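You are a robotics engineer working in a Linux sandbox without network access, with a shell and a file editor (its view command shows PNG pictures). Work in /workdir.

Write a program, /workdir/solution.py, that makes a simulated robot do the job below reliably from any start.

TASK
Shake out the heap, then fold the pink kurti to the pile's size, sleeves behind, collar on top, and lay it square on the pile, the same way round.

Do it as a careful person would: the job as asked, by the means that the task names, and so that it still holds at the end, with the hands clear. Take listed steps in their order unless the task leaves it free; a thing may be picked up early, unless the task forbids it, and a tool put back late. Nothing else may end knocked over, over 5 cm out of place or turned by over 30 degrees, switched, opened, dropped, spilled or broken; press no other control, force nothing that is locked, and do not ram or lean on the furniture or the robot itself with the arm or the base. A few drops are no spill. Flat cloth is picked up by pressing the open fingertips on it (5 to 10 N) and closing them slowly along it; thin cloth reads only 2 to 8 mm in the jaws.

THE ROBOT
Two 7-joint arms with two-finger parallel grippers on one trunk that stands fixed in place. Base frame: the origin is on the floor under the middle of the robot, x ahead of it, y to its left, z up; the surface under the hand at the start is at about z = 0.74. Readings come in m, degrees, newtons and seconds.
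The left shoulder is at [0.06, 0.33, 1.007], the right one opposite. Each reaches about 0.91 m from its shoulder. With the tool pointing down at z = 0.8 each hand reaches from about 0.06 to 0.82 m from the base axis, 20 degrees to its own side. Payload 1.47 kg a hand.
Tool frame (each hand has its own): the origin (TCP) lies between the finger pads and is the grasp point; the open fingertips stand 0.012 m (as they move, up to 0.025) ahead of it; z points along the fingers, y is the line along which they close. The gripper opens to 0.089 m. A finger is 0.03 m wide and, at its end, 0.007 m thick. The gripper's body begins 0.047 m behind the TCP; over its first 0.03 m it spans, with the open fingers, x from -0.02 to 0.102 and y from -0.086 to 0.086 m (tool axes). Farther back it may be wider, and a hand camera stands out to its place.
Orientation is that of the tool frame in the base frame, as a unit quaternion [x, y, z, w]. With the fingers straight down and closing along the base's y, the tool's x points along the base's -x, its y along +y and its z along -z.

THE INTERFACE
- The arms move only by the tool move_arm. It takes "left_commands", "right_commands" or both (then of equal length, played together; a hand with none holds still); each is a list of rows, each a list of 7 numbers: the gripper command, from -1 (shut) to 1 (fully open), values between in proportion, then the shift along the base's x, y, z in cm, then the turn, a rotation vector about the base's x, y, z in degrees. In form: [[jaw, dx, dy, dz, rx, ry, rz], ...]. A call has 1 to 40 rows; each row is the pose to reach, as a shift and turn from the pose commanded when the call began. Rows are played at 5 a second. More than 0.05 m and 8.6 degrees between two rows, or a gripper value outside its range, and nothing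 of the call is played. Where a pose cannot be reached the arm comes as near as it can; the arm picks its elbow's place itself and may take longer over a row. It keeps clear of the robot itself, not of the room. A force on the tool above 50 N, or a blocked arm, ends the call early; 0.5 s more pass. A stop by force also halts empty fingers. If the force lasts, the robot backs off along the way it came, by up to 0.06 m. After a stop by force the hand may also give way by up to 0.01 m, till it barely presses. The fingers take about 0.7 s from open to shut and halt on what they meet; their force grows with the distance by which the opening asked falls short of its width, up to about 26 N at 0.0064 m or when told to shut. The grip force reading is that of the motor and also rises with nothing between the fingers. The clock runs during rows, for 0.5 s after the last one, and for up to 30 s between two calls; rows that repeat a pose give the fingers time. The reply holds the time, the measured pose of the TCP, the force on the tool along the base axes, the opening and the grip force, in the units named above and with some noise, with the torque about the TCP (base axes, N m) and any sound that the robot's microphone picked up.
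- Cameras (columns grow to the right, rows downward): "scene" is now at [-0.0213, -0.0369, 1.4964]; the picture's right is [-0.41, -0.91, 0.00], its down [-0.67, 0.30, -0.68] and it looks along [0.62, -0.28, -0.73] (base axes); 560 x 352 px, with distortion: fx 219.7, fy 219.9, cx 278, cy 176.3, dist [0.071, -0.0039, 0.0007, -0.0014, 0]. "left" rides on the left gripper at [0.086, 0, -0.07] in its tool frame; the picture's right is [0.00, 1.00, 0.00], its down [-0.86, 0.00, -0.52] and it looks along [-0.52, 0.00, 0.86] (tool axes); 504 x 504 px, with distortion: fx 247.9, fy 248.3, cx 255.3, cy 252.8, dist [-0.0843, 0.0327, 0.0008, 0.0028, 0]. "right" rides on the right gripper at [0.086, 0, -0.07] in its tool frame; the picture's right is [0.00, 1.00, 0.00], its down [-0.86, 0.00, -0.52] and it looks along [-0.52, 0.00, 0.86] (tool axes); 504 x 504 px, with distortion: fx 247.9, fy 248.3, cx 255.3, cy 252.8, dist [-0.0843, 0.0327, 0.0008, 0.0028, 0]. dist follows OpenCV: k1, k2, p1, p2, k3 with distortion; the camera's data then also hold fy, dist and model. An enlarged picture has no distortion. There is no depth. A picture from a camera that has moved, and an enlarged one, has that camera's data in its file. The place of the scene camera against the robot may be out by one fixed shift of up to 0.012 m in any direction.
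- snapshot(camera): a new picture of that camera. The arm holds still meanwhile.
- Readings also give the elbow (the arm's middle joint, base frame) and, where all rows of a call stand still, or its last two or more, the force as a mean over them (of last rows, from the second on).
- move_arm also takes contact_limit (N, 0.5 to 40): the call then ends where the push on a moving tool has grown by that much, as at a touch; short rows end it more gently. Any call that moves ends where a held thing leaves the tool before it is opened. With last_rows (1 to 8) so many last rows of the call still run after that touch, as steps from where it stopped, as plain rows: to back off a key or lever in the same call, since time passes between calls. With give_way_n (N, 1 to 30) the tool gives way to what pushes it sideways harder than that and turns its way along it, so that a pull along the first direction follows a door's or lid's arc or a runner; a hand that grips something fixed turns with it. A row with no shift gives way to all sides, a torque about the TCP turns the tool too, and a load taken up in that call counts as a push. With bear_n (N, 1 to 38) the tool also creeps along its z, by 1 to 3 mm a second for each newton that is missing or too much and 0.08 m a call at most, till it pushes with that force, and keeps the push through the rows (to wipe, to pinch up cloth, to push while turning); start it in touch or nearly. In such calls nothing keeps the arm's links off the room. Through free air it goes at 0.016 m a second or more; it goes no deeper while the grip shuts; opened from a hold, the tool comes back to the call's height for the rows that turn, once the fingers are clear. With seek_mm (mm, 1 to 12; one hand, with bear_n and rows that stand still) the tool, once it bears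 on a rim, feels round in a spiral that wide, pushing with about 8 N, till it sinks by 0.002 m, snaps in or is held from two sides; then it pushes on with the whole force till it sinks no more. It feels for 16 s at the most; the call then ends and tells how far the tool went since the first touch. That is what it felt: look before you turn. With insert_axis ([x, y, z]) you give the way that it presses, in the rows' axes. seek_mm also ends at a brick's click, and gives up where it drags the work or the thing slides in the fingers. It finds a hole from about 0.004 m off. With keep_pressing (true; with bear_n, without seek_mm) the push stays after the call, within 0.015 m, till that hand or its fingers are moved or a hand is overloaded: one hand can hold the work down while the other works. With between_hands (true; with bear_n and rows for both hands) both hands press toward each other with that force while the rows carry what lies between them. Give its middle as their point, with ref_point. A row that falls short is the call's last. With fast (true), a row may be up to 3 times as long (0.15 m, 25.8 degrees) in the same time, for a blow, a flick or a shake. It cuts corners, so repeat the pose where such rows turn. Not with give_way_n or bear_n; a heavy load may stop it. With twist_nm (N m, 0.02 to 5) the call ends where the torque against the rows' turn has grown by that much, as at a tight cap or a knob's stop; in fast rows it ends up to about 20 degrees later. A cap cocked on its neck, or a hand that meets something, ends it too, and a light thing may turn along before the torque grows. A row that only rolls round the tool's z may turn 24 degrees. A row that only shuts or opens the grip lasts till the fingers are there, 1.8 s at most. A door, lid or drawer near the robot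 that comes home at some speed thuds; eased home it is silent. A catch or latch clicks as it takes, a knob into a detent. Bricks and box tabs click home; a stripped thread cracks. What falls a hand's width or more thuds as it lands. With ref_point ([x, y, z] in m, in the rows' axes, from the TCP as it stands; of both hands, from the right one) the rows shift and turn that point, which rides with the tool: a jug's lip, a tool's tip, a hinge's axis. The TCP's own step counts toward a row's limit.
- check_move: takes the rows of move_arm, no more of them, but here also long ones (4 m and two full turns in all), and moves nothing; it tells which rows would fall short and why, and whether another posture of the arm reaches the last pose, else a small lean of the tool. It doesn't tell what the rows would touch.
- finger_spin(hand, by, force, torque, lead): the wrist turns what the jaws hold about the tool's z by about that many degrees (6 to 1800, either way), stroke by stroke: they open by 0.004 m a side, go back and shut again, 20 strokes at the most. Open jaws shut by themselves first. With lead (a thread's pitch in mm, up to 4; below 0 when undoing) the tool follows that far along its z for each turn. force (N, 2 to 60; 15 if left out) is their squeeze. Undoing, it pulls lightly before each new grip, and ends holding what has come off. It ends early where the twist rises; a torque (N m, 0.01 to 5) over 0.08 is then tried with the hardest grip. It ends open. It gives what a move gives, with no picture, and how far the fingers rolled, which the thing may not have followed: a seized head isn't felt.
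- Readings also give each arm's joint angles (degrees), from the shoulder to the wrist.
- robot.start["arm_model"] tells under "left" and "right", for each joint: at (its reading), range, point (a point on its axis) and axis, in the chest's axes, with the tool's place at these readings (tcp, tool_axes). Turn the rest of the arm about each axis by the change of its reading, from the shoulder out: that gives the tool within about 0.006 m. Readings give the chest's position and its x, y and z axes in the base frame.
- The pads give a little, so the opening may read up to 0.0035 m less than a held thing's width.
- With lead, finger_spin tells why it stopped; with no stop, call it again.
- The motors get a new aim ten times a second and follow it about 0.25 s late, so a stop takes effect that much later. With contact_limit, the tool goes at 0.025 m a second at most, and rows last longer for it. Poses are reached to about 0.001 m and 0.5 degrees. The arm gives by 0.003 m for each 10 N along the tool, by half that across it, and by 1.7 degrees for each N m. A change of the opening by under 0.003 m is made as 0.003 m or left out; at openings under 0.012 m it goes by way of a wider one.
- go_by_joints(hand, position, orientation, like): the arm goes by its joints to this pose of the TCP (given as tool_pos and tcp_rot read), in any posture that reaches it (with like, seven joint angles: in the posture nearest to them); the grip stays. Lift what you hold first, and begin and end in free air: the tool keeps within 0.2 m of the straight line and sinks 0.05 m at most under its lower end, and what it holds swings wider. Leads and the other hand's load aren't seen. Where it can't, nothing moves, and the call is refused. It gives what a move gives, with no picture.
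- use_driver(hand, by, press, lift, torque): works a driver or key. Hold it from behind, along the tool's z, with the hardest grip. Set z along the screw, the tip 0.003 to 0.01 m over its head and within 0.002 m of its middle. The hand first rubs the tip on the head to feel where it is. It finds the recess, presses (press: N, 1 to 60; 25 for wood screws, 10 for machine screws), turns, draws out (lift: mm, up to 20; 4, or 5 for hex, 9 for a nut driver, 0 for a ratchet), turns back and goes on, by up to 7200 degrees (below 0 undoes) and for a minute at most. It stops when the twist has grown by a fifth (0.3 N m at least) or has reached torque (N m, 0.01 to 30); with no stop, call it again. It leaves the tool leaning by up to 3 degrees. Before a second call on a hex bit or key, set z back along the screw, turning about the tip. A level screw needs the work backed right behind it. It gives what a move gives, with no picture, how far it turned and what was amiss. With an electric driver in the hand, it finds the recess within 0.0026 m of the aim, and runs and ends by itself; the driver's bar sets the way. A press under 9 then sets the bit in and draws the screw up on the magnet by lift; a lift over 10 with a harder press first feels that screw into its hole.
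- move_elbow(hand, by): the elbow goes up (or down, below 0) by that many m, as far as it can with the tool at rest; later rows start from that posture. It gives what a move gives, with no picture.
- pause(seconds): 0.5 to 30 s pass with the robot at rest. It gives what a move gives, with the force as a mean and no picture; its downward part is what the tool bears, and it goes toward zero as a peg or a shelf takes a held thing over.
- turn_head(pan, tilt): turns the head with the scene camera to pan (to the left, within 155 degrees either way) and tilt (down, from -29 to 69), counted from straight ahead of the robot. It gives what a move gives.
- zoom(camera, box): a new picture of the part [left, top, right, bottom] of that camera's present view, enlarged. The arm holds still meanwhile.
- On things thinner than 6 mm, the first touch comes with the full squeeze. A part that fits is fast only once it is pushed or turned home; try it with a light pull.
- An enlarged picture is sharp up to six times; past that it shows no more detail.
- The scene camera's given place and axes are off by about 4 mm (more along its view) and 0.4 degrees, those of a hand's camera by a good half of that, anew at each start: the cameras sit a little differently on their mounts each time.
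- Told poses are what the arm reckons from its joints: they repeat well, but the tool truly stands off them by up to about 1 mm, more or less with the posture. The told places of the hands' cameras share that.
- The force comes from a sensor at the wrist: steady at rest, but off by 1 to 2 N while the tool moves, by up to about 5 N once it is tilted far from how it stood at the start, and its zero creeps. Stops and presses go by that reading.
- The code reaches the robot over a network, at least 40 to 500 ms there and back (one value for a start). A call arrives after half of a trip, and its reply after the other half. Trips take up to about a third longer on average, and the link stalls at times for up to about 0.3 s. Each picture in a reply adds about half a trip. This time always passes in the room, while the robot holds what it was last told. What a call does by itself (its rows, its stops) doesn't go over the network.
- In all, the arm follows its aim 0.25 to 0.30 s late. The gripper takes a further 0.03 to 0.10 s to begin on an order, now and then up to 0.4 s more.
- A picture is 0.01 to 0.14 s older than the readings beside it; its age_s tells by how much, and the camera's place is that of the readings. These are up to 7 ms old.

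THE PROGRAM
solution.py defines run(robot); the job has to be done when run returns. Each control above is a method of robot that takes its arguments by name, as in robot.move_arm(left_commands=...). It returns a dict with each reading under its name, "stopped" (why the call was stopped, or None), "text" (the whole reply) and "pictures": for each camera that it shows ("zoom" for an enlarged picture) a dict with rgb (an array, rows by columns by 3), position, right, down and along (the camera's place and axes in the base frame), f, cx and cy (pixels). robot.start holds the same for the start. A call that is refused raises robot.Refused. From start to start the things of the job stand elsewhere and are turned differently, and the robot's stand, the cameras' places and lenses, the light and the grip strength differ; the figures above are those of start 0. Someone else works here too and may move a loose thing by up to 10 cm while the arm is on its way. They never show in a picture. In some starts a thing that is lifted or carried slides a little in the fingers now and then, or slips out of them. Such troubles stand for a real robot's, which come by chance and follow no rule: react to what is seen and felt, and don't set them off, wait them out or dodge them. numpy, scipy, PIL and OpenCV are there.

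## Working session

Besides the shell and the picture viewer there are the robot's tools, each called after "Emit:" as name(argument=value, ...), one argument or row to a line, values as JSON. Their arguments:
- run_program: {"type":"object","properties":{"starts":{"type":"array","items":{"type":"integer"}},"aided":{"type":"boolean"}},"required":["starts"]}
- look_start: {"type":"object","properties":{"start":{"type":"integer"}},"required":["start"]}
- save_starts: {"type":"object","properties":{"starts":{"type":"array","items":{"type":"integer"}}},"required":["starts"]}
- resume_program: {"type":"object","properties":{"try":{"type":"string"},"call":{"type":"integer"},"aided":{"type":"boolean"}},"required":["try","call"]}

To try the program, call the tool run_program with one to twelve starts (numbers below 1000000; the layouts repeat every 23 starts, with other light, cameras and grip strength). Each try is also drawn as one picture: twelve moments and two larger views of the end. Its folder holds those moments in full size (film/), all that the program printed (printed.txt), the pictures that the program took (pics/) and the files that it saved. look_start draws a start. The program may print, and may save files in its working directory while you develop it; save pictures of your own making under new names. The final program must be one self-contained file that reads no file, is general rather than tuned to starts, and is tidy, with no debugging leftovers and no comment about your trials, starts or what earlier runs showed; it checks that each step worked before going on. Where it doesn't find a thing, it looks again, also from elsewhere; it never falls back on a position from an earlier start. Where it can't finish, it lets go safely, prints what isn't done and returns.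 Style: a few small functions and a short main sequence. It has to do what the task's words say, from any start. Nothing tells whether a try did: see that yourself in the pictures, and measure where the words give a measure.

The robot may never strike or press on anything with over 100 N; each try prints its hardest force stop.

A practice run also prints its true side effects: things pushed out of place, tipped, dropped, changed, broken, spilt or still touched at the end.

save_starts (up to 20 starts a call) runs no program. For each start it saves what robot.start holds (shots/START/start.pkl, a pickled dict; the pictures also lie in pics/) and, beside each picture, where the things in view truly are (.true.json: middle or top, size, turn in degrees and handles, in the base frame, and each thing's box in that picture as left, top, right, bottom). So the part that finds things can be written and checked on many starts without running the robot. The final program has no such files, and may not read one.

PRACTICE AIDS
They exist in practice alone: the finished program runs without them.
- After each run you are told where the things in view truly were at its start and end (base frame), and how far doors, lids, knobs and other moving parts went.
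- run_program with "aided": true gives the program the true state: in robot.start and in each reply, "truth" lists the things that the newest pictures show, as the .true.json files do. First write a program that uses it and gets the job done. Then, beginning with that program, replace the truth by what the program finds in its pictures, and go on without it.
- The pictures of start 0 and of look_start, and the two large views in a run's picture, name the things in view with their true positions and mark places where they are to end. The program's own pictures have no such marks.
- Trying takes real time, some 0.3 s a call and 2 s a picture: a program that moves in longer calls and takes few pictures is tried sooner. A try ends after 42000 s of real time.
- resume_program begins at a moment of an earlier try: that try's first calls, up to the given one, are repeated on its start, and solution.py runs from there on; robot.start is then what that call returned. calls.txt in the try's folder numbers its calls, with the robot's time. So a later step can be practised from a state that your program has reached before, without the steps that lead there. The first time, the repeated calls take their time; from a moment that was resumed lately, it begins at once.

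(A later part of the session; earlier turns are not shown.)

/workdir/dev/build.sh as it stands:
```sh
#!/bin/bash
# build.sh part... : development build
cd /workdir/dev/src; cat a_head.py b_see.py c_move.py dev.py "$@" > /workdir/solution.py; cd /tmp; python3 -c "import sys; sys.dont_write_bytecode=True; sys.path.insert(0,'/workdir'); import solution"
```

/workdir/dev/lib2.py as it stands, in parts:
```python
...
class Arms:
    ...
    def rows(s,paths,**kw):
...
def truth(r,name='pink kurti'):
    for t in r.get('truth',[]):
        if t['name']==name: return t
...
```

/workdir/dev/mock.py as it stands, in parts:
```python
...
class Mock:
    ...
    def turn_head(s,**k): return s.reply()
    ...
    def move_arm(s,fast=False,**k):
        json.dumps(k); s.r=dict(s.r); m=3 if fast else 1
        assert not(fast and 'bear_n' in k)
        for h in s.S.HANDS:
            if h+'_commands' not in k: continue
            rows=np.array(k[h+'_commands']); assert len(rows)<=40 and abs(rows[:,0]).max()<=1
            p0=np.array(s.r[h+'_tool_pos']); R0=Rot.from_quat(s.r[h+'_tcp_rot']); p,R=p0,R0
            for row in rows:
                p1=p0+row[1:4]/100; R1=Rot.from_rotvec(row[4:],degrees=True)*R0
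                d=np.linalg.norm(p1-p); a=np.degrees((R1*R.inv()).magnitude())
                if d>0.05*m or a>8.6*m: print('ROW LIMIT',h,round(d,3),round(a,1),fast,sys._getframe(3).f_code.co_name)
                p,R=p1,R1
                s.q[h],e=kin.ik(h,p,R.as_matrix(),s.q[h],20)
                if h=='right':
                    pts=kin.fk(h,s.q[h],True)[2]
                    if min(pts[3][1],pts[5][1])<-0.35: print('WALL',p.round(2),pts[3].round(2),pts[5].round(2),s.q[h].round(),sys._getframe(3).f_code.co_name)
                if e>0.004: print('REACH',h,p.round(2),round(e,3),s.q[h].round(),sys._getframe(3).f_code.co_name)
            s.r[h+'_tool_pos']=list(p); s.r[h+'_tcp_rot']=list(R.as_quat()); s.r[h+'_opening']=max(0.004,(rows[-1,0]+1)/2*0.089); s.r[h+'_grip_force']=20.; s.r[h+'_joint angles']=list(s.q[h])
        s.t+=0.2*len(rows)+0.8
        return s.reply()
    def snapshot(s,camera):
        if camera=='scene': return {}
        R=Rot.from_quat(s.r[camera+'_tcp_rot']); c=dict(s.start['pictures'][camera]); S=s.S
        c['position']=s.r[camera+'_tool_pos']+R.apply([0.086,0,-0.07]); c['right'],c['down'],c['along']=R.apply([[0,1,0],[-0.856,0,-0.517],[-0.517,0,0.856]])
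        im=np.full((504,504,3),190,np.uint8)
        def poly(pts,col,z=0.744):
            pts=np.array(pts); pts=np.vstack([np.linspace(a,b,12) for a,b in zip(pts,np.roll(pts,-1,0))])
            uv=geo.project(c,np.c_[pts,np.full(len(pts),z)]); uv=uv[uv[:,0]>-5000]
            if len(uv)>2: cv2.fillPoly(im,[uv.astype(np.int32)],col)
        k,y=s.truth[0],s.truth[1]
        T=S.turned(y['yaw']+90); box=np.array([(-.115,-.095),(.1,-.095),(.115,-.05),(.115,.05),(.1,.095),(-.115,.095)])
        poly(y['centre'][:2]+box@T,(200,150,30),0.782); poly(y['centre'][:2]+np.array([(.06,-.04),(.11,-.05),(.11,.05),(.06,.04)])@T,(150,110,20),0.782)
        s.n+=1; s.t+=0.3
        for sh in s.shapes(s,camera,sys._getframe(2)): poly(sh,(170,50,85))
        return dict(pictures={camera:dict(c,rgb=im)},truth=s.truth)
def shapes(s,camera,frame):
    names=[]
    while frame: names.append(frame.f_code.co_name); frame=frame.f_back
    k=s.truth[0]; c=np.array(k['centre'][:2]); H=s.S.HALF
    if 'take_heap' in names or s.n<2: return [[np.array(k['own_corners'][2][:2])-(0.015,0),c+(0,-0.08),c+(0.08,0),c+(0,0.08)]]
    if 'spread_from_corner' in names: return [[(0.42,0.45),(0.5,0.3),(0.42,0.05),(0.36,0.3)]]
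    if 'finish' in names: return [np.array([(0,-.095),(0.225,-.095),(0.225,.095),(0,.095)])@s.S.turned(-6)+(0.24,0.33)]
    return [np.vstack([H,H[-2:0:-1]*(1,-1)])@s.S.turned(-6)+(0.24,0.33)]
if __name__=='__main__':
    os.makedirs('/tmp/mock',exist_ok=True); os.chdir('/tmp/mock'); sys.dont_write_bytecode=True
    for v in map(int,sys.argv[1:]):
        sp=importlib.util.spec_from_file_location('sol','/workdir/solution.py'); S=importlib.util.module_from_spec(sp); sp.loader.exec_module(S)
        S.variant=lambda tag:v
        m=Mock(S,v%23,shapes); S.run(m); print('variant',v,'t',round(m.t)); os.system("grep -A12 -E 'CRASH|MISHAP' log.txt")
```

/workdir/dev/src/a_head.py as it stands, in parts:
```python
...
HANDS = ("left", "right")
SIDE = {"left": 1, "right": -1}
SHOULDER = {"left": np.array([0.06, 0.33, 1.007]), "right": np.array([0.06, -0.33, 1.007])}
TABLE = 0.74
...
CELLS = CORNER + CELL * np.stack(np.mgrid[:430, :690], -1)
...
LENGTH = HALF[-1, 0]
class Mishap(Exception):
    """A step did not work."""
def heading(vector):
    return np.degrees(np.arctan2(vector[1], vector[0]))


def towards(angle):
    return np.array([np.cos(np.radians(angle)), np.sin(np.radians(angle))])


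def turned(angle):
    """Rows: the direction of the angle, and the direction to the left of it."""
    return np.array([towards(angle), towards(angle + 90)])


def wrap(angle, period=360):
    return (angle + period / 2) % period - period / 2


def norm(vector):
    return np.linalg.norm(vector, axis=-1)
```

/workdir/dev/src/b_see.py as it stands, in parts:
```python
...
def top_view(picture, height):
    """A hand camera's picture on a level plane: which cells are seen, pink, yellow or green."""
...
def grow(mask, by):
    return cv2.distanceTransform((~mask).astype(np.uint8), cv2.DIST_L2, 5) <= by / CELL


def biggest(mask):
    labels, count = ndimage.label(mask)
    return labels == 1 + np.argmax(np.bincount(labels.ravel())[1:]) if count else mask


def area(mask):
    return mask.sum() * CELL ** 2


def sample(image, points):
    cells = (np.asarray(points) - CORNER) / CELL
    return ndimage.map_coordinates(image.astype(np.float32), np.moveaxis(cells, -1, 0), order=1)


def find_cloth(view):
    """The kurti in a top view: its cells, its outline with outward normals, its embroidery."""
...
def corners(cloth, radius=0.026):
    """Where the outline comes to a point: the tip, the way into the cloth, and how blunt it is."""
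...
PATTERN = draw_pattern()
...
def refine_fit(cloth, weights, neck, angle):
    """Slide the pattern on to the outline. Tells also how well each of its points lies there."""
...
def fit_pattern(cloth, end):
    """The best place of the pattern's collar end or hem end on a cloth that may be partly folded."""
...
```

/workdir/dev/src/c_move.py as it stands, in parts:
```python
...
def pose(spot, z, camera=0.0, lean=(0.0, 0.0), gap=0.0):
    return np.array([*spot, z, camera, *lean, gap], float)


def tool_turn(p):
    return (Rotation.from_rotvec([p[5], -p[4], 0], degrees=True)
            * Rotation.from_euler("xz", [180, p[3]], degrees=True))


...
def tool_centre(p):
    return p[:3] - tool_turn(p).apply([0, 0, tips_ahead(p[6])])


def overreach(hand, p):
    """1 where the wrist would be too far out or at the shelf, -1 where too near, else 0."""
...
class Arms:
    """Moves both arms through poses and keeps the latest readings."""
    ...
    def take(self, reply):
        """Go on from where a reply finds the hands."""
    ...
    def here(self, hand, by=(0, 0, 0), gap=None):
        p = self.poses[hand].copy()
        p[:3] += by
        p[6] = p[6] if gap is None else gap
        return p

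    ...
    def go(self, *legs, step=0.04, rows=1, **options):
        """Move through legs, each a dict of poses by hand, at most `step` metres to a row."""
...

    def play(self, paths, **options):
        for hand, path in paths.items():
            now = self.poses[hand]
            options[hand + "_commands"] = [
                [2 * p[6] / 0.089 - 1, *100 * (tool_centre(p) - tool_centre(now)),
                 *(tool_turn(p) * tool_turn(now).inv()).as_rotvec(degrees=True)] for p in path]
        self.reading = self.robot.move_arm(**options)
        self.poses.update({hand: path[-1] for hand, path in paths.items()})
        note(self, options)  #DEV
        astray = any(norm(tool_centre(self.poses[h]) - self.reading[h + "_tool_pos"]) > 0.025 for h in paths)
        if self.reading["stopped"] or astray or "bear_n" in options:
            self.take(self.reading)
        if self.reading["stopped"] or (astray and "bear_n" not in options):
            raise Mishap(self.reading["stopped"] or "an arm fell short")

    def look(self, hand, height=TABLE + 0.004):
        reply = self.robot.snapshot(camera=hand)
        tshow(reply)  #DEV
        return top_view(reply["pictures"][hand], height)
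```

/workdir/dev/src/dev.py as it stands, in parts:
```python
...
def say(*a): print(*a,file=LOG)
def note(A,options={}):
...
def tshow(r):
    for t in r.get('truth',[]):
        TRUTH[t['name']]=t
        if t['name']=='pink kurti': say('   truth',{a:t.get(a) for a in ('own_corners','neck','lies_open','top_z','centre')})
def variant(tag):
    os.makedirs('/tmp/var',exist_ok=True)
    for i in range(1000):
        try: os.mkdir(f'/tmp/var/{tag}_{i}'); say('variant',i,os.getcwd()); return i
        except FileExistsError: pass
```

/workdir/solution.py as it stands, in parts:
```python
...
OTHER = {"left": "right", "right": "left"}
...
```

View /workdir/viz/a.png

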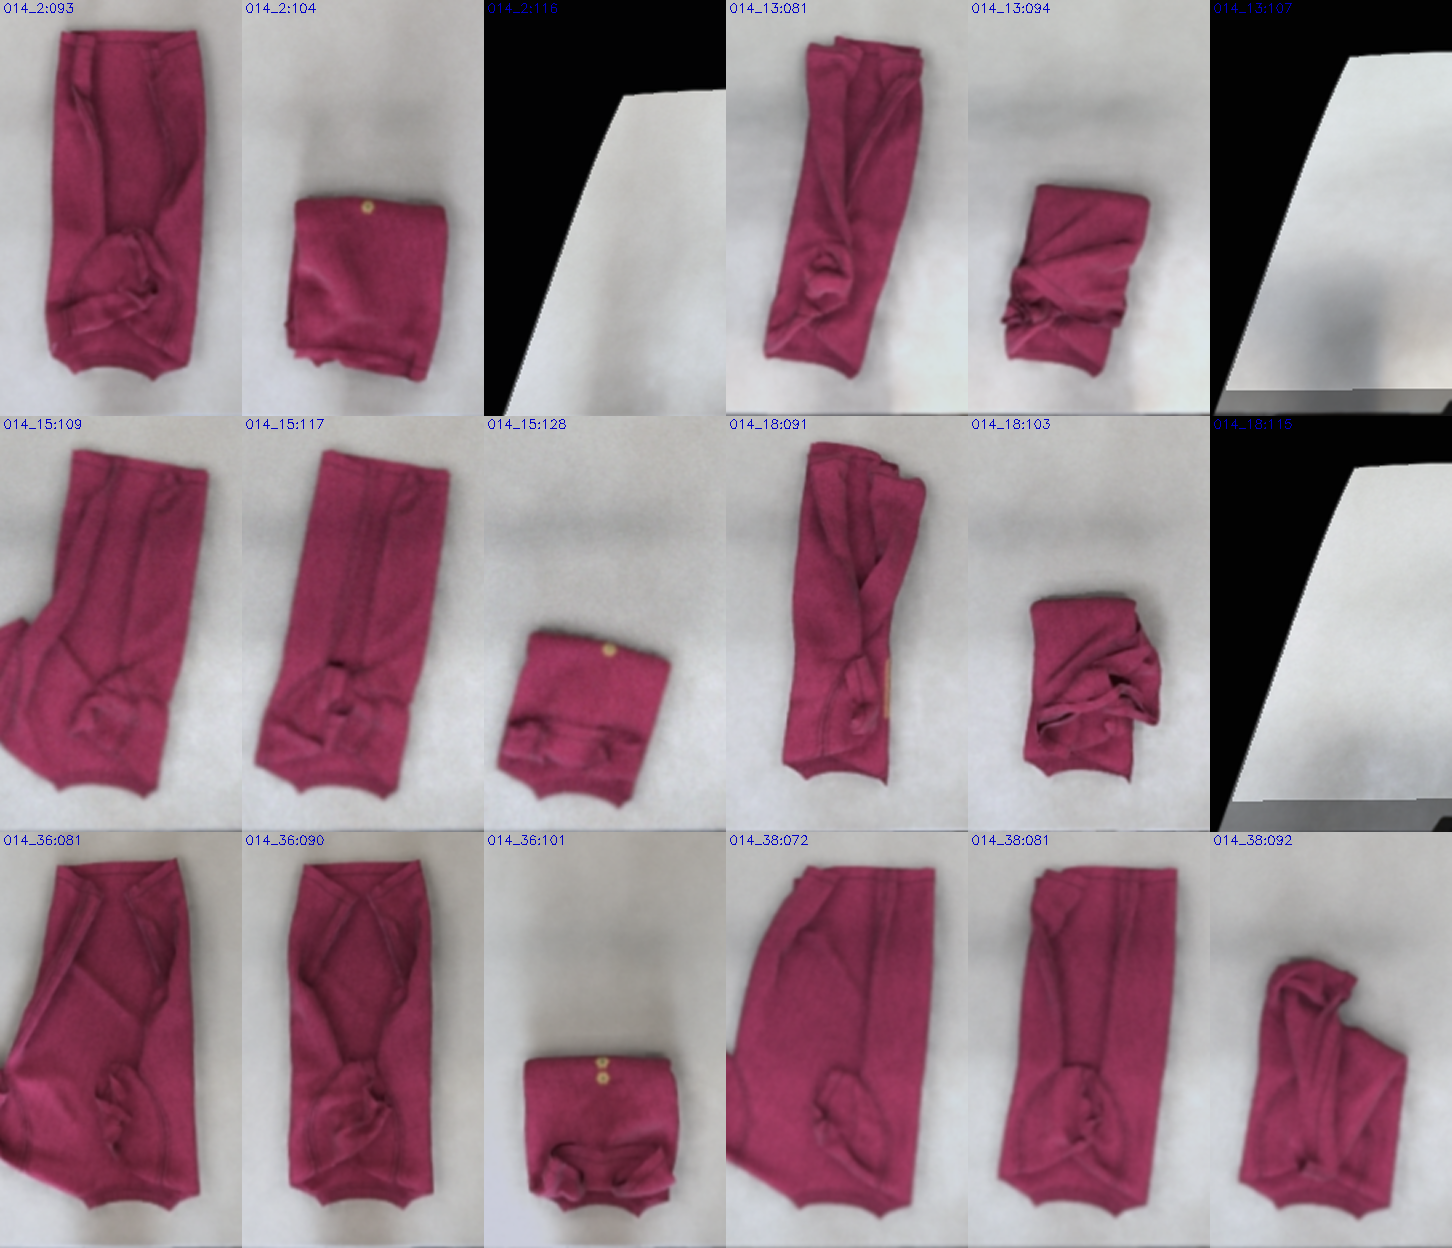

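```bash
cd /workdir/dev/src; mkdir -p old; cp d_act.py c_move.py b_see.py old/; mv e9.py e1[0-4].py old/
python3 - <<'E'
s=open('c_move.py').read()
a=s.index('    def play(self'); 
s=s[:a]+'''    def play(self, paths, **options):
        for hand, path in paths.items():
            now = self.poses[hand]
            options[hand + "_commands"] = [
                [2 * p[6] / 0.089 - 1, *100 * (tool_centre(p) - tool_centre(now)),
                 *(tool_turn(p) * tool_turn(now).inv()).as_rotvec(degrees=True)] for p in path]
        reply = self.robot.move_arm(**options)
        self.poses.update({hand: path[-1] for hand, path in paths.items()})
        self.reading = reply; note(self, options)  #DEV
        self.take(reply)
        astray = any(norm(self.poses[hand][:3] - path[-1][:3]) > 0.025 for hand, path in paths.items())
        feeling = "bear_n" in options or "contact_limit" in options
        if (reply["stopped"] or astray) and not feeling:
            raise Mishap(reply["stopped"] or "an arm fell short")

    def go_by_joints(self, hand, p, like):
        self.take(self.robot.go_by_joints(hand=hand, position=list(tool_centre(p)),
                                          orientation=list(tool_turn(p).as_quat()), like=like))
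        note(self)  #DEV

    def holds(self, hand):
        return self.poses[hand][6] < 0.012 and self.reading[hand + "_opening"] > 0.0008

    def picture(self, hand):
        reply = self.robot.snapshot(camera=hand)
        tshow(reply)  #DEV
        return reply["pictures"][hand]

    def look(self, hand, height=TABLE + 0.004):
        return top_view(self.picture(hand), height)
'''
open('c_move.py','w').write(s)
E
cat > b2_pile.py <<'E'


def flat_fit(cloth):
    """The pattern's place if the kurti lies flat and face down with its collar near, else None."""
    rough = fit_pattern(cloth, "collar")
    fit = refine_fit(cloth, np.where(PATTERN.names == "sleeve", 0.1, 1.0), rough.neck, rough.angle)
    body = PATTERN.inside[abs(PATTERN.inside[:, 1]) < 0.15]
    edges = [fit.met[PATTERN.names == name].mean() for name in ("neck", "shoulder", "side", "hem")]
    out = fit.own(cloth.cells)[:, 1]
    say("FLAT", round(fit.angle), np.array(edges), "body %.3f" % sample(cloth.mask, fit.place(body)).mean(), "out %.3f %.3f" % (out.min(), out.max()), "st", len(cloth.stitches))  #DEV
    flat = (sample(cloth.mask, fit.place(body)).mean() > 0.96 and min(edges) > 0.45
            and min(-out.min(), out.max()) > 0.19)
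    return fit if flat and not rough.face_up and abs(fit.angle) < 30 else None


def extent(points):
    """Rows: the least and the greatest coordinates, leaving out a few stray points."""
    return np.percentile(points, [0.3, 99.7], axis=0)


def measure_pile(pictures):
    """The pile's top garment from two pictures: its level, middle, collar's heading and size."""
    views = [top_view(picture, TABLE) for picture in pictures]
    masks = [ndimage.binary_fill_holes(biggest(view.yellow)) for view in views]
    if any(area(mask) < 0.02 or (grow(mask, 0.004) & ~view.seen).any() for mask, view in zip(masks, views)):
        return None
    eyes = [np.array(picture["position"]) for picture in pictures]
    rays = [np.append(CELLS[mask].mean(0), TABLE) - eye for mask, eye in zip(masks, eyes)]
    share = np.linalg.lstsq(np.c_[rays[0], -rays[1]], eyes[1] - eyes[0], rcond=None)[0]
    cells = np.vstack([eye[:2] + s * (CELLS[mask] - eye[:2]) for mask, eye, s in zip(masks, eyes, share)])
    size = lambda angle: np.ptp(extent(cells @ turned(angle).T), axis=0)
    angle = max(min(range(90), key=lambda a: size(a).prod()) + np.array([0, 90]), key=lambda a: size(a)[0])
    middle = extent(cells @ turned(angle).T).mean(0) @ turned(angle)
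    along = (cells - middle) @ towards(angle)
    rim = size(angle)[0] / 2 - 0.012
    if (along > rim).sum() > (along < -rim).sum():  # the collar end has a notch and sloping corners
        angle += 180
    say("ENDS", (along > rim).sum(), (along < -rim).sum())  #DEV
    return SimpleNamespace(level=(eyes[0] + share[0] * rays[0])[2], middle=middle, angle=wrap(angle),
                           length=size(angle)[0], width=size(angle)[1],
                           own=lambda points: (points - middle) @ turned(angle).T)
E
cat > d_act.py <<'E'


# ---------------------------------------------------------------- looking round

WORK = np.array([0.46, 0.32])  # the middle of the free part of the table
REST = {"left": pose((0.3, 0.66), 0.98, 20, gap=0.089), "right": pose((0.45, -0.02), 1.0, 0, gap=0.089)}
ASIDE = pose((0.62, -0.29), 1.0, 0, gap=0.089)  # where the right hand leaves the pile to the left one
ELBOW_IN = [35, 35, -45, 112, 0, 45, -90]  # postures that keep the right forearm off the wall
ELBOW_UP = [0, -3, 40, 115, 2, 68, 37]
FAST = 0.12


def viewpoint(spot, z=1.22):
    """The pose that puts a hand's camera straight above a spot."""
    return pose(np.asarray(spot) - (0.07, 0), z, 0, (12, 0), 0.089)


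def find_pile(arms):
    for x, z in ((0.41, 1.15), (0.5, 1.2), (0.34, 1.2)):
        arms.go({"left": viewpoint((x, 0.08), z), "right": viewpoint((x, -0.2), z)}, step=FAST)
        pile = measure_pile([arms.picture(hand) for hand in HANDS])
        if pile:
            say("PILE", round(pile.level, 4), pile.middle, pile.angle, round(pile.length, 3), round(pile.width, 3), "true", *[(t["centre"], t["yaw"] + 90) for t in TRUTH.values() if "yellow" in t["name"]])  #DEV
            return pile
    raise Mishap("the pile is not to be seen")


def survey(arms):
    """The kurti, if it lies on the free part of the table."""
    arms.go({"left": viewpoint(WORK), "right": REST["right"]}, step=FAST)
    if arms.reading["right_joint angles"][2] < 15:
        arms.go_by_joints("right", REST["right"], ELBOW_UP)
    cloth = find_cloth(arms.look("left"))
    if cloth and not cloth.whole and cloth.middle[1] > 0.1:
        arms.go({"left": viewpoint(np.clip(cloth.middle, (0.36, 0.2), (0.56, 0.45)))}, step=FAST)
        cloth = find_cloth(arms.look("left"))
    return cloth if cloth and cloth.middle[1] > 0.1 else None


def search(arms):
    """The kurti, wherever it lies."""
    glimpses = []
    for view in (pose((0.4, -0.24), 1.05, 0, (40, 0), 0.089), viewpoint((0.42, -0.18), 1.2)):
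        arms.go({"left": REST["left"], "right": view}, step=FAST)
        cloth = find_cloth(arms.look("right"))
        if cloth and cloth.whole and cloth.middle[1] < 0.1:
            return cloth
        glimpses.append(cloth)
    return max(filter(None, glimpses + [survey(arms)]), key=lambda c: len(c.cells), default=None)


# ---------------------------------------------------------------- handling cloth

def grip_pose(hand, spot, closing, z=TABLE, gap=0.05):
    """A pose with both fingertips level, closing as nearly along `closing` as the arm's reach allows."""
    outward = heading(spot - SHOULDER[hand][:2])
    options = []
    for off in range(-90, 91, 10):
        camera = outward + wrap(closing + 90 + off - outward, 180)
        for lean in range(-20, 50, 4):
            p = pose(spot, z, camera, lean * towards(camera), gap)
            if not overreach(hand, p) and not overreach(hand, p + [0, 0, 0.06, 0, 0, 0, 0]):
                options.append((abs(off) + 2 * abs(lean), p))
    if not options:
        raise Mishap("the cloth is out of reach")
    return min(options, key=lambda option: option[0])[1]


def raised(poses, by):
    return {hand: p + [0, 0, by, 0, 0, 0, 0] for hand, p in poses.items()}


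def check_hold(arms, hands):
    if not all(arms.holds(hand) for hand in hands):
        raise Mishap("the cloth is not in the fingers")


def pinch(arms, grips):
    """Press the open fingertips on the cloth and close them along it."""
    arms.go(raised(grips, 0.12), raised(grips, 0.06), step=FAST)
    arms.go(raised(grips, 0.007), contact_limit=6)
    still = {hand: arms.here(hand) for hand in grips}
    arms.go(still, {hand: arms.here(hand, gap=0) for hand in grips}, rows=3, bear_n=7)
    say("PINCH", {h: (grips[h][6], round(arms.poses[h][2], 4), arms.reading[h + "_opening"], arms.reading[h + "_grip_force"], arms.reading[h + "_contact_force"][2]) for h in grips})  #DEV
    check_hold(arms, grips)


def pinch_pair(arms, spots, closings):
    pairs = sorted(zip(spots, closings), key=lambda pair: -pair[0][1])
    pinch(arms, {hand: grip_pose(hand, *pair) for hand, pair in zip(HANDS, pairs)})


def let_go(arms, hands, gap=0.05, stroke=(0, 0, 0)):
    check_hold(arms, hands)
    opened = {hand: arms.here(hand, gap=gap) for hand in hands}
    away = {hand: arms.here(hand, stroke, gap) for hand in hands}
    arms.go(opened, opened, away, raised(away, 0.08))


def shake(arms, hands):
    still = {hand: arms.here(hand) for hand in hands}
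    up = {hand: arms.here(hand, (-0.02, 0, 0.09)) for hand in hands}
    arms.go(*[up, still] * 3, step=0.14)
    check_hold(arms, hands)


def recover(arms):
    """After a mishap: lift the hands and open them, but for one that still holds. Tells which."""
    holder = next((hand for hand in HANDS if arms.holds(hand)), None)
    opened = {hand: arms.here(hand, gap=0 if hand == holder else 0.05) for hand in HANDS}
    arms.go(opened, opened, {hand: pose(p[:2], max(p[2], 0.9), p[3], p[4:6], p[6]) for hand, p in opened.items()})
    return holder


# ---------------------------------------------------------------- shaking out

def pick_up(arms, pile, cloth):
    """Take the kurti by a corner that is clear of the pile, else by its middle. Tells the hand."""
    if not cloth:
        raise Mishap("the kurti is not to be seen")
    clear = [c for c in corners(cloth) if c.tip[0] < cloth.middle[0]
             and (abs(pile.own(c.tip)) > np.array([pile.length, pile.width]) / 2 + 0.04).any()]
    if clear:
        corner = max(clear, key=lambda c: norm(c.tip - cloth.middle) - 0.2 * c.blunt)
        spot, z = corner.tip + 0.033 * corner.inward, TABLE
    else:
        spot, z = cloth.cells[np.argmin(norm(cloth.cells - cloth.middle))], pile.level + 0.03
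    if norm(spot - SHOULDER["left"][:2]) < 0.68:
        arms.go({"right": ASIDE}, step=FAST)
        pinch(arms, {"left": grip_pose("left", spot, 90, z)})
        return "left"
    grip = pose(np.maximum(spot, (0, -0.44)), z, 90, (0, -15), 0.05)
    arms.go({"left": REST["left"], "right": pose((0.45, -0.2), 0.98, 90, gap=0.05)}, step=FAST)
    arms.go_by_joints("right", grip + [0, 0, 0.12, 0, 0, 0, 0], ELBOW_IN)
    pinch(arms, {"right": grip})
    return "right"


def hang_and_trail(arms, hand):
    """Shake the cloth hanging from one hand, then trail it across the table."""
    far, near = np.array([(0.4, 0.44), (0.42, 0.05)] if hand == "right" else [(0.42, 0.19), (0.36, 0.6)])
    start = arms.here(hand)
    high = np.clip(start[:2], (0.35, -0.25), (0.5, 0.5))
    camera = 50 if hand == "right" else 0
    arms.go({hand: pose((start[:2] + high) / 2, max(start[2], 0.98), start[3], start[4:6])},
            {hand: pose(high, 1.27, camera)},
            {hand: pose(far, 1.23, camera), OTHER[hand]: REST[OTHER[hand]]}, step=0.1)
    shake(arms, [hand])
    arms.go({hand: pose(far, 1.19, camera)}, {hand: pose(near + (far - near) / 4, 0.86, camera / 2)},
            {hand: pose(near, 0.82, camera / 2)}, step=0.06)
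    check_hold(arms, [hand])


def both(arms, middle, z, line, width):
    """Poses of two hands that hold an edge level; `line` is its heading from right to left."""
    turn = wrap(line - heading(arms.poses["left"][:2] - arms.poses["right"][:2]))
    return {hand: pose(middle + SIDE[hand] * width / 2 * towards(line), z,
                       np.clip(arms.poses[hand][3] + turn, -95, 130)) for hand in HANDS}


def lay_out(arms, drop, end, trail):
    """Lift the edge that both hands hold, stretch and shake it, and lay it down at `end`
    with the `drop` of cloth that hangs from it toward the heading `trail`."""
    line = 90 + wrap(trail, 180)
    apart = lambda: norm(arms.poses["left"][:3] - arms.poses["right"][:3]) - 0.012
    aloft = lambda width: both(arms, np.array([0.42, end[1]]), TABLE + drop + 0.05, line, width)
    arms.go(raised({hand: arms.here(hand) for hand in HANDS}, 0.08), aloft(apart()), step=0.09)
    arms.go(aloft(0.52), contact_limit=X["taut"])
    check_hold(arms, HANDS)
    width = apart()
    say("WIDTH %.3f" % width, arms.reading["left_contact_force"], arms.reading["right_contact_force"])  #DEV
    arms.go(aloft(width))
    shake(arms, HANDS)
    at = lambda back, height: both(arms, end + back * towards(trail), TABLE + height, line, width)
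    arms.go(*[at(drop + 0.02, drop + 0.05)] * 5, at(drop + 0.02, drop - 0.01), at(0.06, 0.03), step=0.06)
    arms.go(at(0, 0.012), step=0.03)
    let_go(arms, HANDS)


def lay_by_corners(arms, hand):
    """With one corner in the hand: find the corner farthest from it and lay the cloth out by both."""
    hang_and_trail(arms, hand)
    free = OTHER[hand]
    arms.go({free: viewpoint(WORK + (-0.04, 0.1 if free == "left" else -0.2), 1.15)}, step=FAST)
    cloth = find_cloth(arms.look(free))
    if not cloth:
        raise Mishap("the kurti is not to be seen")
    corner = max(corners(cloth), key=lambda c: norm(c.tip - arms.poses[hand][:2]))
    pinch(arms, {free: grip_pose(free, corner.tip + 0.022 * corner.inward, heading(corner.inward) + 90)})
    lay_out(arms, 0.36, np.array([0.64, 0.3]), 180)


def lay_by_apex(arms, cloth):
    """A kurti laid by a sleeve and the opposite hem corner is a triangle whose apex is the other sleeve."""
    tips = corners(cloth)
    apex = min(tips, key=lambda c: c.tip[0])
    pair = [apex, max(tips, key=lambda c: norm(c.tip - apex.tip))]
    if norm(pair[0].tip - pair[1].tip) < 0.22:
        raise Mishap("no two corners lie far enough apart")
    pinch_pair(arms, [c.tip + 0.022 * c.inward for c in pair], [heading(c.inward) + 90 for c in pair])
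    lay_out(arms, 0.36, np.array([0.64, 0.3]), 180)


def edge_spots(cloth, fit, down, out):
    """The spots just inside the cloth's outline that are nearest to a pair of points of the pattern."""
    nearest = [np.argmin(norm(cloth.outline - fit.place((down, side * out)))) for side in (1, -1)]
    return cloth.outline[nearest] - 0.014 * cloth.normals[nearest]


def lay_by_shoulders(arms, cloth, fit):
    spots = edge_spots(cloth, fit, 0.038 + 0.55 * (X["u"] - 0.133), X["u"])
    down = fit.own(spots)[:, 0].mean()
    pinch_pair(arms, spots, [fit.angle + 90] * 2)
    lay_out(arms, LENGTH - down, np.array([0.245 + down, 0.335]), -6)


def lay_by_hem(arms, cloth, fit):
    pinch_pair(arms, edge_spots(cloth, fit, LENGTH + 0.01, 0.132), [fit.angle + 90] * 2)
    lay_out(arms, 0.41, np.array([0.66, 0.31]), 174)


def lay_again(arms, cloth, last):
    """Lay the kurti out by the end that lies well, which smooths the other end. Tells how it did."""
    hem, collar = fit_pattern(cloth, "hem"), fit_pattern(cloth, "collar")
    by_hem = hem.score > 0.72 and last != "hem"
    by_shoulders = collar.score > (0.45 if last == "hem" else 0.62) and last != "shoulders"
    fit = hem if by_hem else collar
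    say("FIT", last, "collar %.2f" % collar.score, round(collar.angle), collar.face_up, "hem %.2f" % hem.score, round(hem.angle), hem.face_up)  #DEV
    if (by_hem or by_shoulders) and fit.face_up != (abs(fit.angle) < 90):
        (lay_by_hem if by_hem else lay_by_shoulders)(arms, cloth, fit)
        return "hem" if by_hem else "shoulders"
    if last == "corners" and not by_hem and not by_shoulders:
        lay_by_apex(arms, cloth)
        return "apex"
    corner = min(corners(cloth), key=lambda c: c.tip[1])  # changing its sides turns the kurti round
    arms.go({"right": ASIDE}, step=FAST)
    pinch(arms, {"left": grip_pose("left", corner.tip + 0.022 * corner.inward, heading(corner.inward) + 90)})
    lay_by_corners(arms, "left")
    return "corners"


def shake_out(arms, pile, holder):
    """Shake the kurti and lay it out, again and again, until it lies flat and face down."""
    last = None
    for _ in range(12):
        if arms.reading["t"] > X["tmax"]: raise SystemExit  #DEV
        try:
            cloth = survey(arms) if last and not holder else None
            fit = cloth and flat_fit(cloth)
            if fit and X["sh"] and last != "shoulders": fit = None  #DEV
            if fit:
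                return cloth, fit
            if cloth:
                last = lay_again(arms, cloth, last)
            else:
                lay_by_corners(arms, holder or pick_up(arms, pile, search(arms)))
                last, holder = "corners", None
        except Mishap as mishap:
            say("MISHAP", mishap)  #DEV
            print("Shaking out again:", mishap)
            holder, last = recover(arms), last and "mishap"
    raise Mishap("the kurti does not lie flat")


# ---------------------------------------------------------------- folding and stacking

def fold_over(arms, spot, goal, height, release="plain"):
    """Pinch an edge of the cloth and carry it over to the goal in an arc. Looks at the result."""
    way = goal - spot
    grip = grip_pose("left", spot, heading(way), gap=X["gap"] if release != "hem" else 0.04)
    pinch(arms, {"left": grip})
    lean = -(30 if "lean" in release else 0) * way / norm(way)
    at = lambda share, rise: {"left": pose(spot + share * way, TABLE + height + rise * norm(way), grip[3], share * lean)}
    arms.go(at(0.15, 0.25), at(0.5, 0.42), step=0.03)
    arms.go(at(0.85, 0.25), at(1, 0), step=0.03)
    let_go(arms, ["left"], 0.03, np.append((0.04 if "stroke" in release else 0) * way / norm(way), 0))
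    cloth = survey(arms)
    if not cloth:
        raise Mishap("the kurti is not to be seen")
    say("NOTE top", TRUTH.get("pink kurti", {}).get("top_z"))  #DEV
    return cloth


def side_spot(cells, side, part):
    """Where to pinch one side of the kurti, in the pattern's own terms."""
    if part == "hem":
        return cells[np.argmax(cells @ (1, side))] - (0.018, side * 0.016)
    band = cells[(cells[:, 0] < 0.24) if part == "sleeve" else abs(cells[:, 0] - 0.26) < 0.015]
    return band[side * band[:, 1] > np.max(side * band[:, 1]) - 0.03].mean(0)


def fold_sides(arms, cloth, fit, pile):
    """Fold both sides with their sleeves on to the back, to a strip as wide as the pile."""
    flat = fit.own(cloth.cells)
    for side in (-1, 1):
        for part in X["order"].split():
            half = pile.width / 2 - (X["taper"] if part == "hem" else 0)
            goal = side_spot(flat, side, part) * (1, -1) + (0, 2 * side * half)
            spot = side_spot(fit.own(cloth.cells), side, part)
            cloth = fold_over(arms, fit.place(spot), fit.place(goal), 0.014 if part == "sleeve" else 0.01, X["release"])
    strip(cloth, fit, "STRIP")  #DEV
    check_shape(cloth, fit, LENGTH + 0.01, pile.width)
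    return cloth


def fold_hem(arms, cloth, fit, pile):
    """Fold the hem up on to the back, to a packet as long as the pile."""
    cells = fit.own(cloth.cells)
    top, bottom = np.percentile(cells[:, 0], [0.3, 98])
    middle = extent(cells[cells[:, 0] < pile.length])[:, 1].mean()
    spot, goal = bottom - 0.014, 2 * (top + pile.length - 0.003) - bottom + 0.014
    cloth = fold_over(arms, fit.place((spot, middle)), fit.place((goal, middle)), 0.018, "hem")
    strip(cloth, fit, "PACK")  #DEV
    check_shape(cloth, fit, pile.length, pile.width)
    return cloth


def check_shape(cloth, fit, length, width):
    size = np.ptp(extent(fit.own(cloth.cells)), axis=0)
    say("NOTE shape", size, "fill %.2f" % (area(cloth.mask) / size.prod()))  #DEV
    if (abs(size - (length, width)) > X["tol"]).any() or area(cloth.mask) < 0.75 * size.prod():
        raise Mishap("the fold is not square or not of the pile's size")


def strip(cloth, fit, name):  #DEV
    cells = fit.own(cloth.cells)  #DEV
    say(name, np.percentile(cells[:, 0], [0, 100]), [(1000 * np.percentile(cells[abs(cells[:, 0] - d) < 0.01, 1], [0, 100])).round().astype(int).tolist() for d in (0.05, 0.12, 0.2, 0.28, 0.34, 0.39) if (abs(cells[:, 0] - d) < 0.01).any()])  #DEV


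def stack(arms, cloth, fit, pile):
    """Lift the packet by its fold, and lay it on the pile collar first, which turns it face up."""
    cells = fit.own(cloth.cells)
    top, bottom = np.percentile(cells[:, 0], [0.3, 98])
    middle = extent(cells[cells[:, 0] > bottom - 0.06])[:, 1].mean()
    half = pile.length / 2
    on_table = lambda down, up, gap=0: {"left": pose(fit.place((down, middle)), TABLE + up, fit.angle - 90, gap=gap)}
    on_pile = lambda along, up, lean=0: {"left": pose(pile.middle + along * towards(pile.angle), pile.level + up,
                                                      wrap(pile.angle - 90), lean * towards(pile.angle))}
    arms.go({"right": ASIDE, **on_table(bottom, 0.2, X["bite"][1])}, step=FAST)
    pinch(arms, on_table(bottom - X["bite"][0], 0.005, X["bite"][1]))
    arms.go(on_table(bottom - 0.03, 0.08), on_table(top + 0.03, 0.24), on_table(top + 0.06, 0.32),
            on_pile(half + 0.02, 0.28), step=0.045)
    check_hold(arms, ["left"])
    arms.robot.snapshot(camera="scene")  #DEV
    arms.picture("right")  #DEV
    arms.go(*[on_pile(half + 0.02, 0.28)] * 3, on_pile(half + 0.02, 0.21), on_pile(0.08 - half, 0.06, X["lean"]),
            on_pile(X["bite"][0] + 0.018 - half, 0.031, X["lean"]), step=0.03)
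    let_go(arms, ["left"])


def check_stack(arms, pile):
    """The kurti has to cover the pile edge to edge, with its embroidered front up and in the middle."""
    arms.go({"left": viewpoint(pile.middle, 1.12)}, step=FAST)
    view = arms.look("left", pile.level + 0.022)
    mask = ndimage.binary_fill_holes(biggest(view.pink))
    stitches = view.warm & ndimage.binary_erosion(mask, iterations=3)
    if area(mask) < 0.02 or stitches.sum() < 30:
        raise Mishap("the kurti is not face up on the pile")
    off = extent(pile.own(CELLS[mask])) - np.outer([-0.5, 0.5], (pile.length, pile.width))
    aside = pile.own(CELLS[stitches])[:, 1].mean()
    say("NOTE stack", (1000 * off.T.ravel()).round(), "aside %.3f" % aside, "bare %.4f" % area(view.yellow & ~grow(mask, 0.024)), "top", TRUTH.get("pink kurti", {}).get("top_z"))  #DEV
    if abs(off).max() > 0.02 or abs(aside) > 0.022 or area(view.yellow & ~grow(mask, 0.024)) > 0.0004:
        raise Mishap("the kurti is not square on the pile")
E
sed -i 's/^SIDE = .*/&\nOTHER = {"left": "right", "right": "left"}/' a_head.py
cat > e15.py <<'E'


def run(robot):
    v=variant('e15'); arms=Arms(robot); tshow(robot.start); robot.turn_head(pan=0,tilt=50)
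    X.update(taut=4,u=[0.165,0.12][v//3%2],sh=v%3==2,order=['mid hem sleeve','hem mid sleeve'][v//6],release=['plain','lean','stroke','lean stroke'][v%4],
             gap=[0.04,0.04,0.03][v%3],taper=[0,0.015][v//2%2],bite=[(0.014,0.05),(0.008,0.04)][v%2],lean=[0,15,25][v//4],tol=0.05,tmax=190); say('X',X)
    try:
        pile=find_pile(arms)
        cloth,fit=shake_out(arms,pile,None)
        cloth=fold_hem(arms,fold_sides(arms,cloth,fit,pile),fit,pile)
        pile=find_pile(arms)
        stack(arms,cloth,fit,pile)
        check_stack(arms,pile)
    except Mishap as e: say('MISHAP end',e)
    except SystemExit: say('MISHAP time')
    except Exception: say('CRASH',traceback.format_exc())
E
sed -i 's/a_head.py b_see.py c_move.py/a_head.py b_see.py b2_pile.py c_move.py/' ../build.sh; cd /workdir; dev/build.sh d_act.py e15.py
python3 - <<'E'
s=open('/workdir/dev/mock.py').read()
a=s.index('def shapes('); b=s.index("if __name__")
s=s[:a]+'''def shapes(s,camera,frame):
    names=[]
    while frame: names.append(frame.f_code.co_name); frame=frame.f_back
    k=s.truth[0]; y=s.truth[1]; c=np.array(k['centre'][:2]); H=s.S.HALF; T=s.S.turned; W=np.vstack([H,H[-2:0:-1]*(1,-1)])
    rect=lambda L:np.array([(0,-.095),(L,-.095),(L,.095),(0,.095)])
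    if 'find_pile' in names: return []
    if 'search' in names: return [[np.array(k['own_corners'][2][:2])-(0.015,0),c+(0,-0.08),c+(0.08,0),c+(0,0.08)]]
    if 'lay_by_corners' in names: return [[(0.42,0.45),(0.5,0.3),(0.42,0.05),(0.36,0.3)]]
    if 'check_stack' in names: return [(rect(0.229)-(0.115,0))@T(y['yaw']+90)+y['centre'][:2]]
    if 'fold_hem' in names: return [rect(0.225)@T(-6)+(0.24,0.33)]
    if 'fold_sides' in names:
        s.folds=getattr(s,'folds',0)+1
        if s.folds%6==0: return [rect(0.43)@T(-6)+(0.24,0.33)]
    else:
        s.surveys=getattr(s,'surveys',0)+1
        if s.surveys==1: return [[(0.64,0.54),(0.64,0.07),(0.45,0.15),(0.33,0.42)]]
        if s.surveys==2: s.up=True; return [np.maximum(W,(0.1,-1))@T(180)+(0.73,0.3)]
    return [W@T(-6)+(0.24,0.33)]
'''+s[b:]
s=s.replace("        return dict(pictures=","        if getattr(s,'up',0): s.up=0; poly([(0.6,0.29),(0.6,0.31),(0.55,0.31),(0.55,0.29)],(210,160,90))\n        return dict(pictures=")
s=s.replace("s.r[h+'_opening']=max(0.004","s.r[h+'_opening']=max(0.004").replace("            rows=np.array(k[h+'_commands']);","            rows=np.array(k[h+'_commands'])\n            if k.get('contact_limit',9)<5: rows=rows[:1]\n            pass;")
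s=s.replace("grep -A12 -E 'CRASH|MISHAP' log.txt","grep -A12 -E 'CRASH' log.txt; grep -E 'MISHAP|FIT|FLAT|PILE|NOTE s' log.txt")
open('/workdir/dev/mock.py','w').write(s)
E
python3 dev/mock.py 0 2 7 11 2>&1 | awk '{k=$1" "$2" "$NF} k!=p{print} {p=k}' | cut -c1-220
```

```text
PILE 0.7818 [ 0.389 -0.076] 9.0 0.229 0.19 true ([0.389, -0.077, 0.771], 9.0)
FLAT 34 [0.749 0.708 0.193 0.   ] body 0.633 out -0.243 0.218 st 0
FIT corners collar 0.44 42 False hem 0.73 112 False
FLAT -180 [0.836 0.47  0.647 0.   ] body 0.788 out -0.248 0.248 st 228
FIT corners collar 0.45 -170 True hem 0.98 -180 True
FLAT -6 [0.975 0.981 0.97  0.981] body 1.000 out -0.248 0.248 st 0
NOTE shape [0.428 0.191] fill 1.01
PILE 0.7818 [ 0.389 -0.076] 9.0 0.229 0.19 true ([0.389, -0.077, 0.771], 9.0)
MISHAP end the kurti is not face up on the pile
PILE 0.7818 [ 0.402 -0.091] 1.0 0.229 0.19 true ([0.401, -0.092, 0.771], 1.0)
FLAT 34 [0.749 0.708 0.193 0.   ] body 0.633 out -0.243 0.218 st 0
FIT corners collar 0.44 42 False hem 0.73 112 False
FLAT -180 [0.836 0.47  0.647 0.   ] body 0.788 out -0.248 0.248 st 228
FIT corners collar 0.45 -170 True hem 0.98 -180 True
FLAT -6 [0.975 0.981 0.97  0.981] body 1.000 out -0.248 0.248 st 0
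FIT hem collar 0.97 -6 False hem 0.98 -6 False
FLAT -6 [0.975 0.981 0.97  0.981] body 1.000 out -0.248 0.248 st 0
NOTE shape [0.428 0.191] fill 1.01
PILE 0.7818 [ 0.402 -0.091] 1.0 0.229 0.19 true ([0.401, -0.092, 0.771], 1.0)
MISHAP end the kurti is not face up on the pile
PILE 0.7816 [ 0.425 -0.098] 29.0 0.229 0.19 true ([0.425, -0.099, 0.771], 29.0)
FLAT 34 [0.749 0.708 0.193 0.   ] body 0.633 out -0.243 0.218 st 0
FIT corners collar 0.44 42 False hem 0.73 112 False
FLAT -180 [0.836 0.47  0.647 0.   ] body 0.788 out -0.248 0.248 st 228
FIT corners collar 0.45 -170 True hem 0.98 -180 True
FLAT -6 [0.975 0.981 0.97  0.981] body 1.000 out -0.248 0.248 st 0
NOTE shape [0.428 0.191] fill 1.01
PILE 0.7816 [ 0.425 -0.098] 29.0 0.229 0.19 true ([0.425, -0.099, 0.771], 29.0)
MISHAP end the kurti is not face up on the pile
PILE 0.7817 [ 0.4   -0.139] -10.0 0.23 0.19 true ([0.399, -0.14, 0.771], -10.0)
FLAT 34 [0.749 0.708 0.193 0.   ] body 0.633 out -0.243 0.218 st 0
FIT corners collar 0.44 42 False hem 0.73 112 False
FLAT -180 [0.836 0.47  0.647 0.   ] body 0.788 out -0.248 0.248 st 228
FIT corners collar 0.45 -170 True hem 0.98 -180 True
FLAT -6 [0.975 0.981 0.97  0.981] body 1.000 out -0.248 0.248 st 0
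FIT hem collar 0.97 -6 False hem 0.98 -6 False
FLAT -6 [0.975 0.981 0.97  0.981] body 1.000 out -0.248 0.248 st 0
NOTE shape [0.428 0.191] fill 1.01
PILE 0.7817 [ 0.4   -0.139] -10.0 0.23 0.19 true ([0.399, -0.14, 0.771], -10.0)
MISHAP end the kurti is not face up on the pile
REACH left [ 0.5  -0.02  1.09] 0.005 [ 175.  -28. -118.   74.  -25.   92.  -29.] stack
variant 0 t 218
WALL [ 0.41 -0.22  1.04] [-0.09 -0.36  1.26] [ 0.25 -0.25  1.23] [ 12. -40.   7. 148.  -4.  49. -15.] pick_up
REACH left [ 0.5  -0.02  1.09] 0.008 [ 175.  -29. -118.   74.  -25.   92.  -36.] stack
variant 2 t 242
REACH left [ 0.54 -0.03  1.09] 0.047 [ 175.  -43. -107.   61.  -42.   98.   -4.] stack
REACH left [ 0.34 -0.14  0.83] 0.108 [175. -73. -91. 103. -84.  96.  46.] let_go
REACH left [ 0.35 -0.13  0.99] 0.056 [175. -50. -87.  97. -62.  95.  56.] check_stack
variant 7 t 219
variant 11 t 243
```

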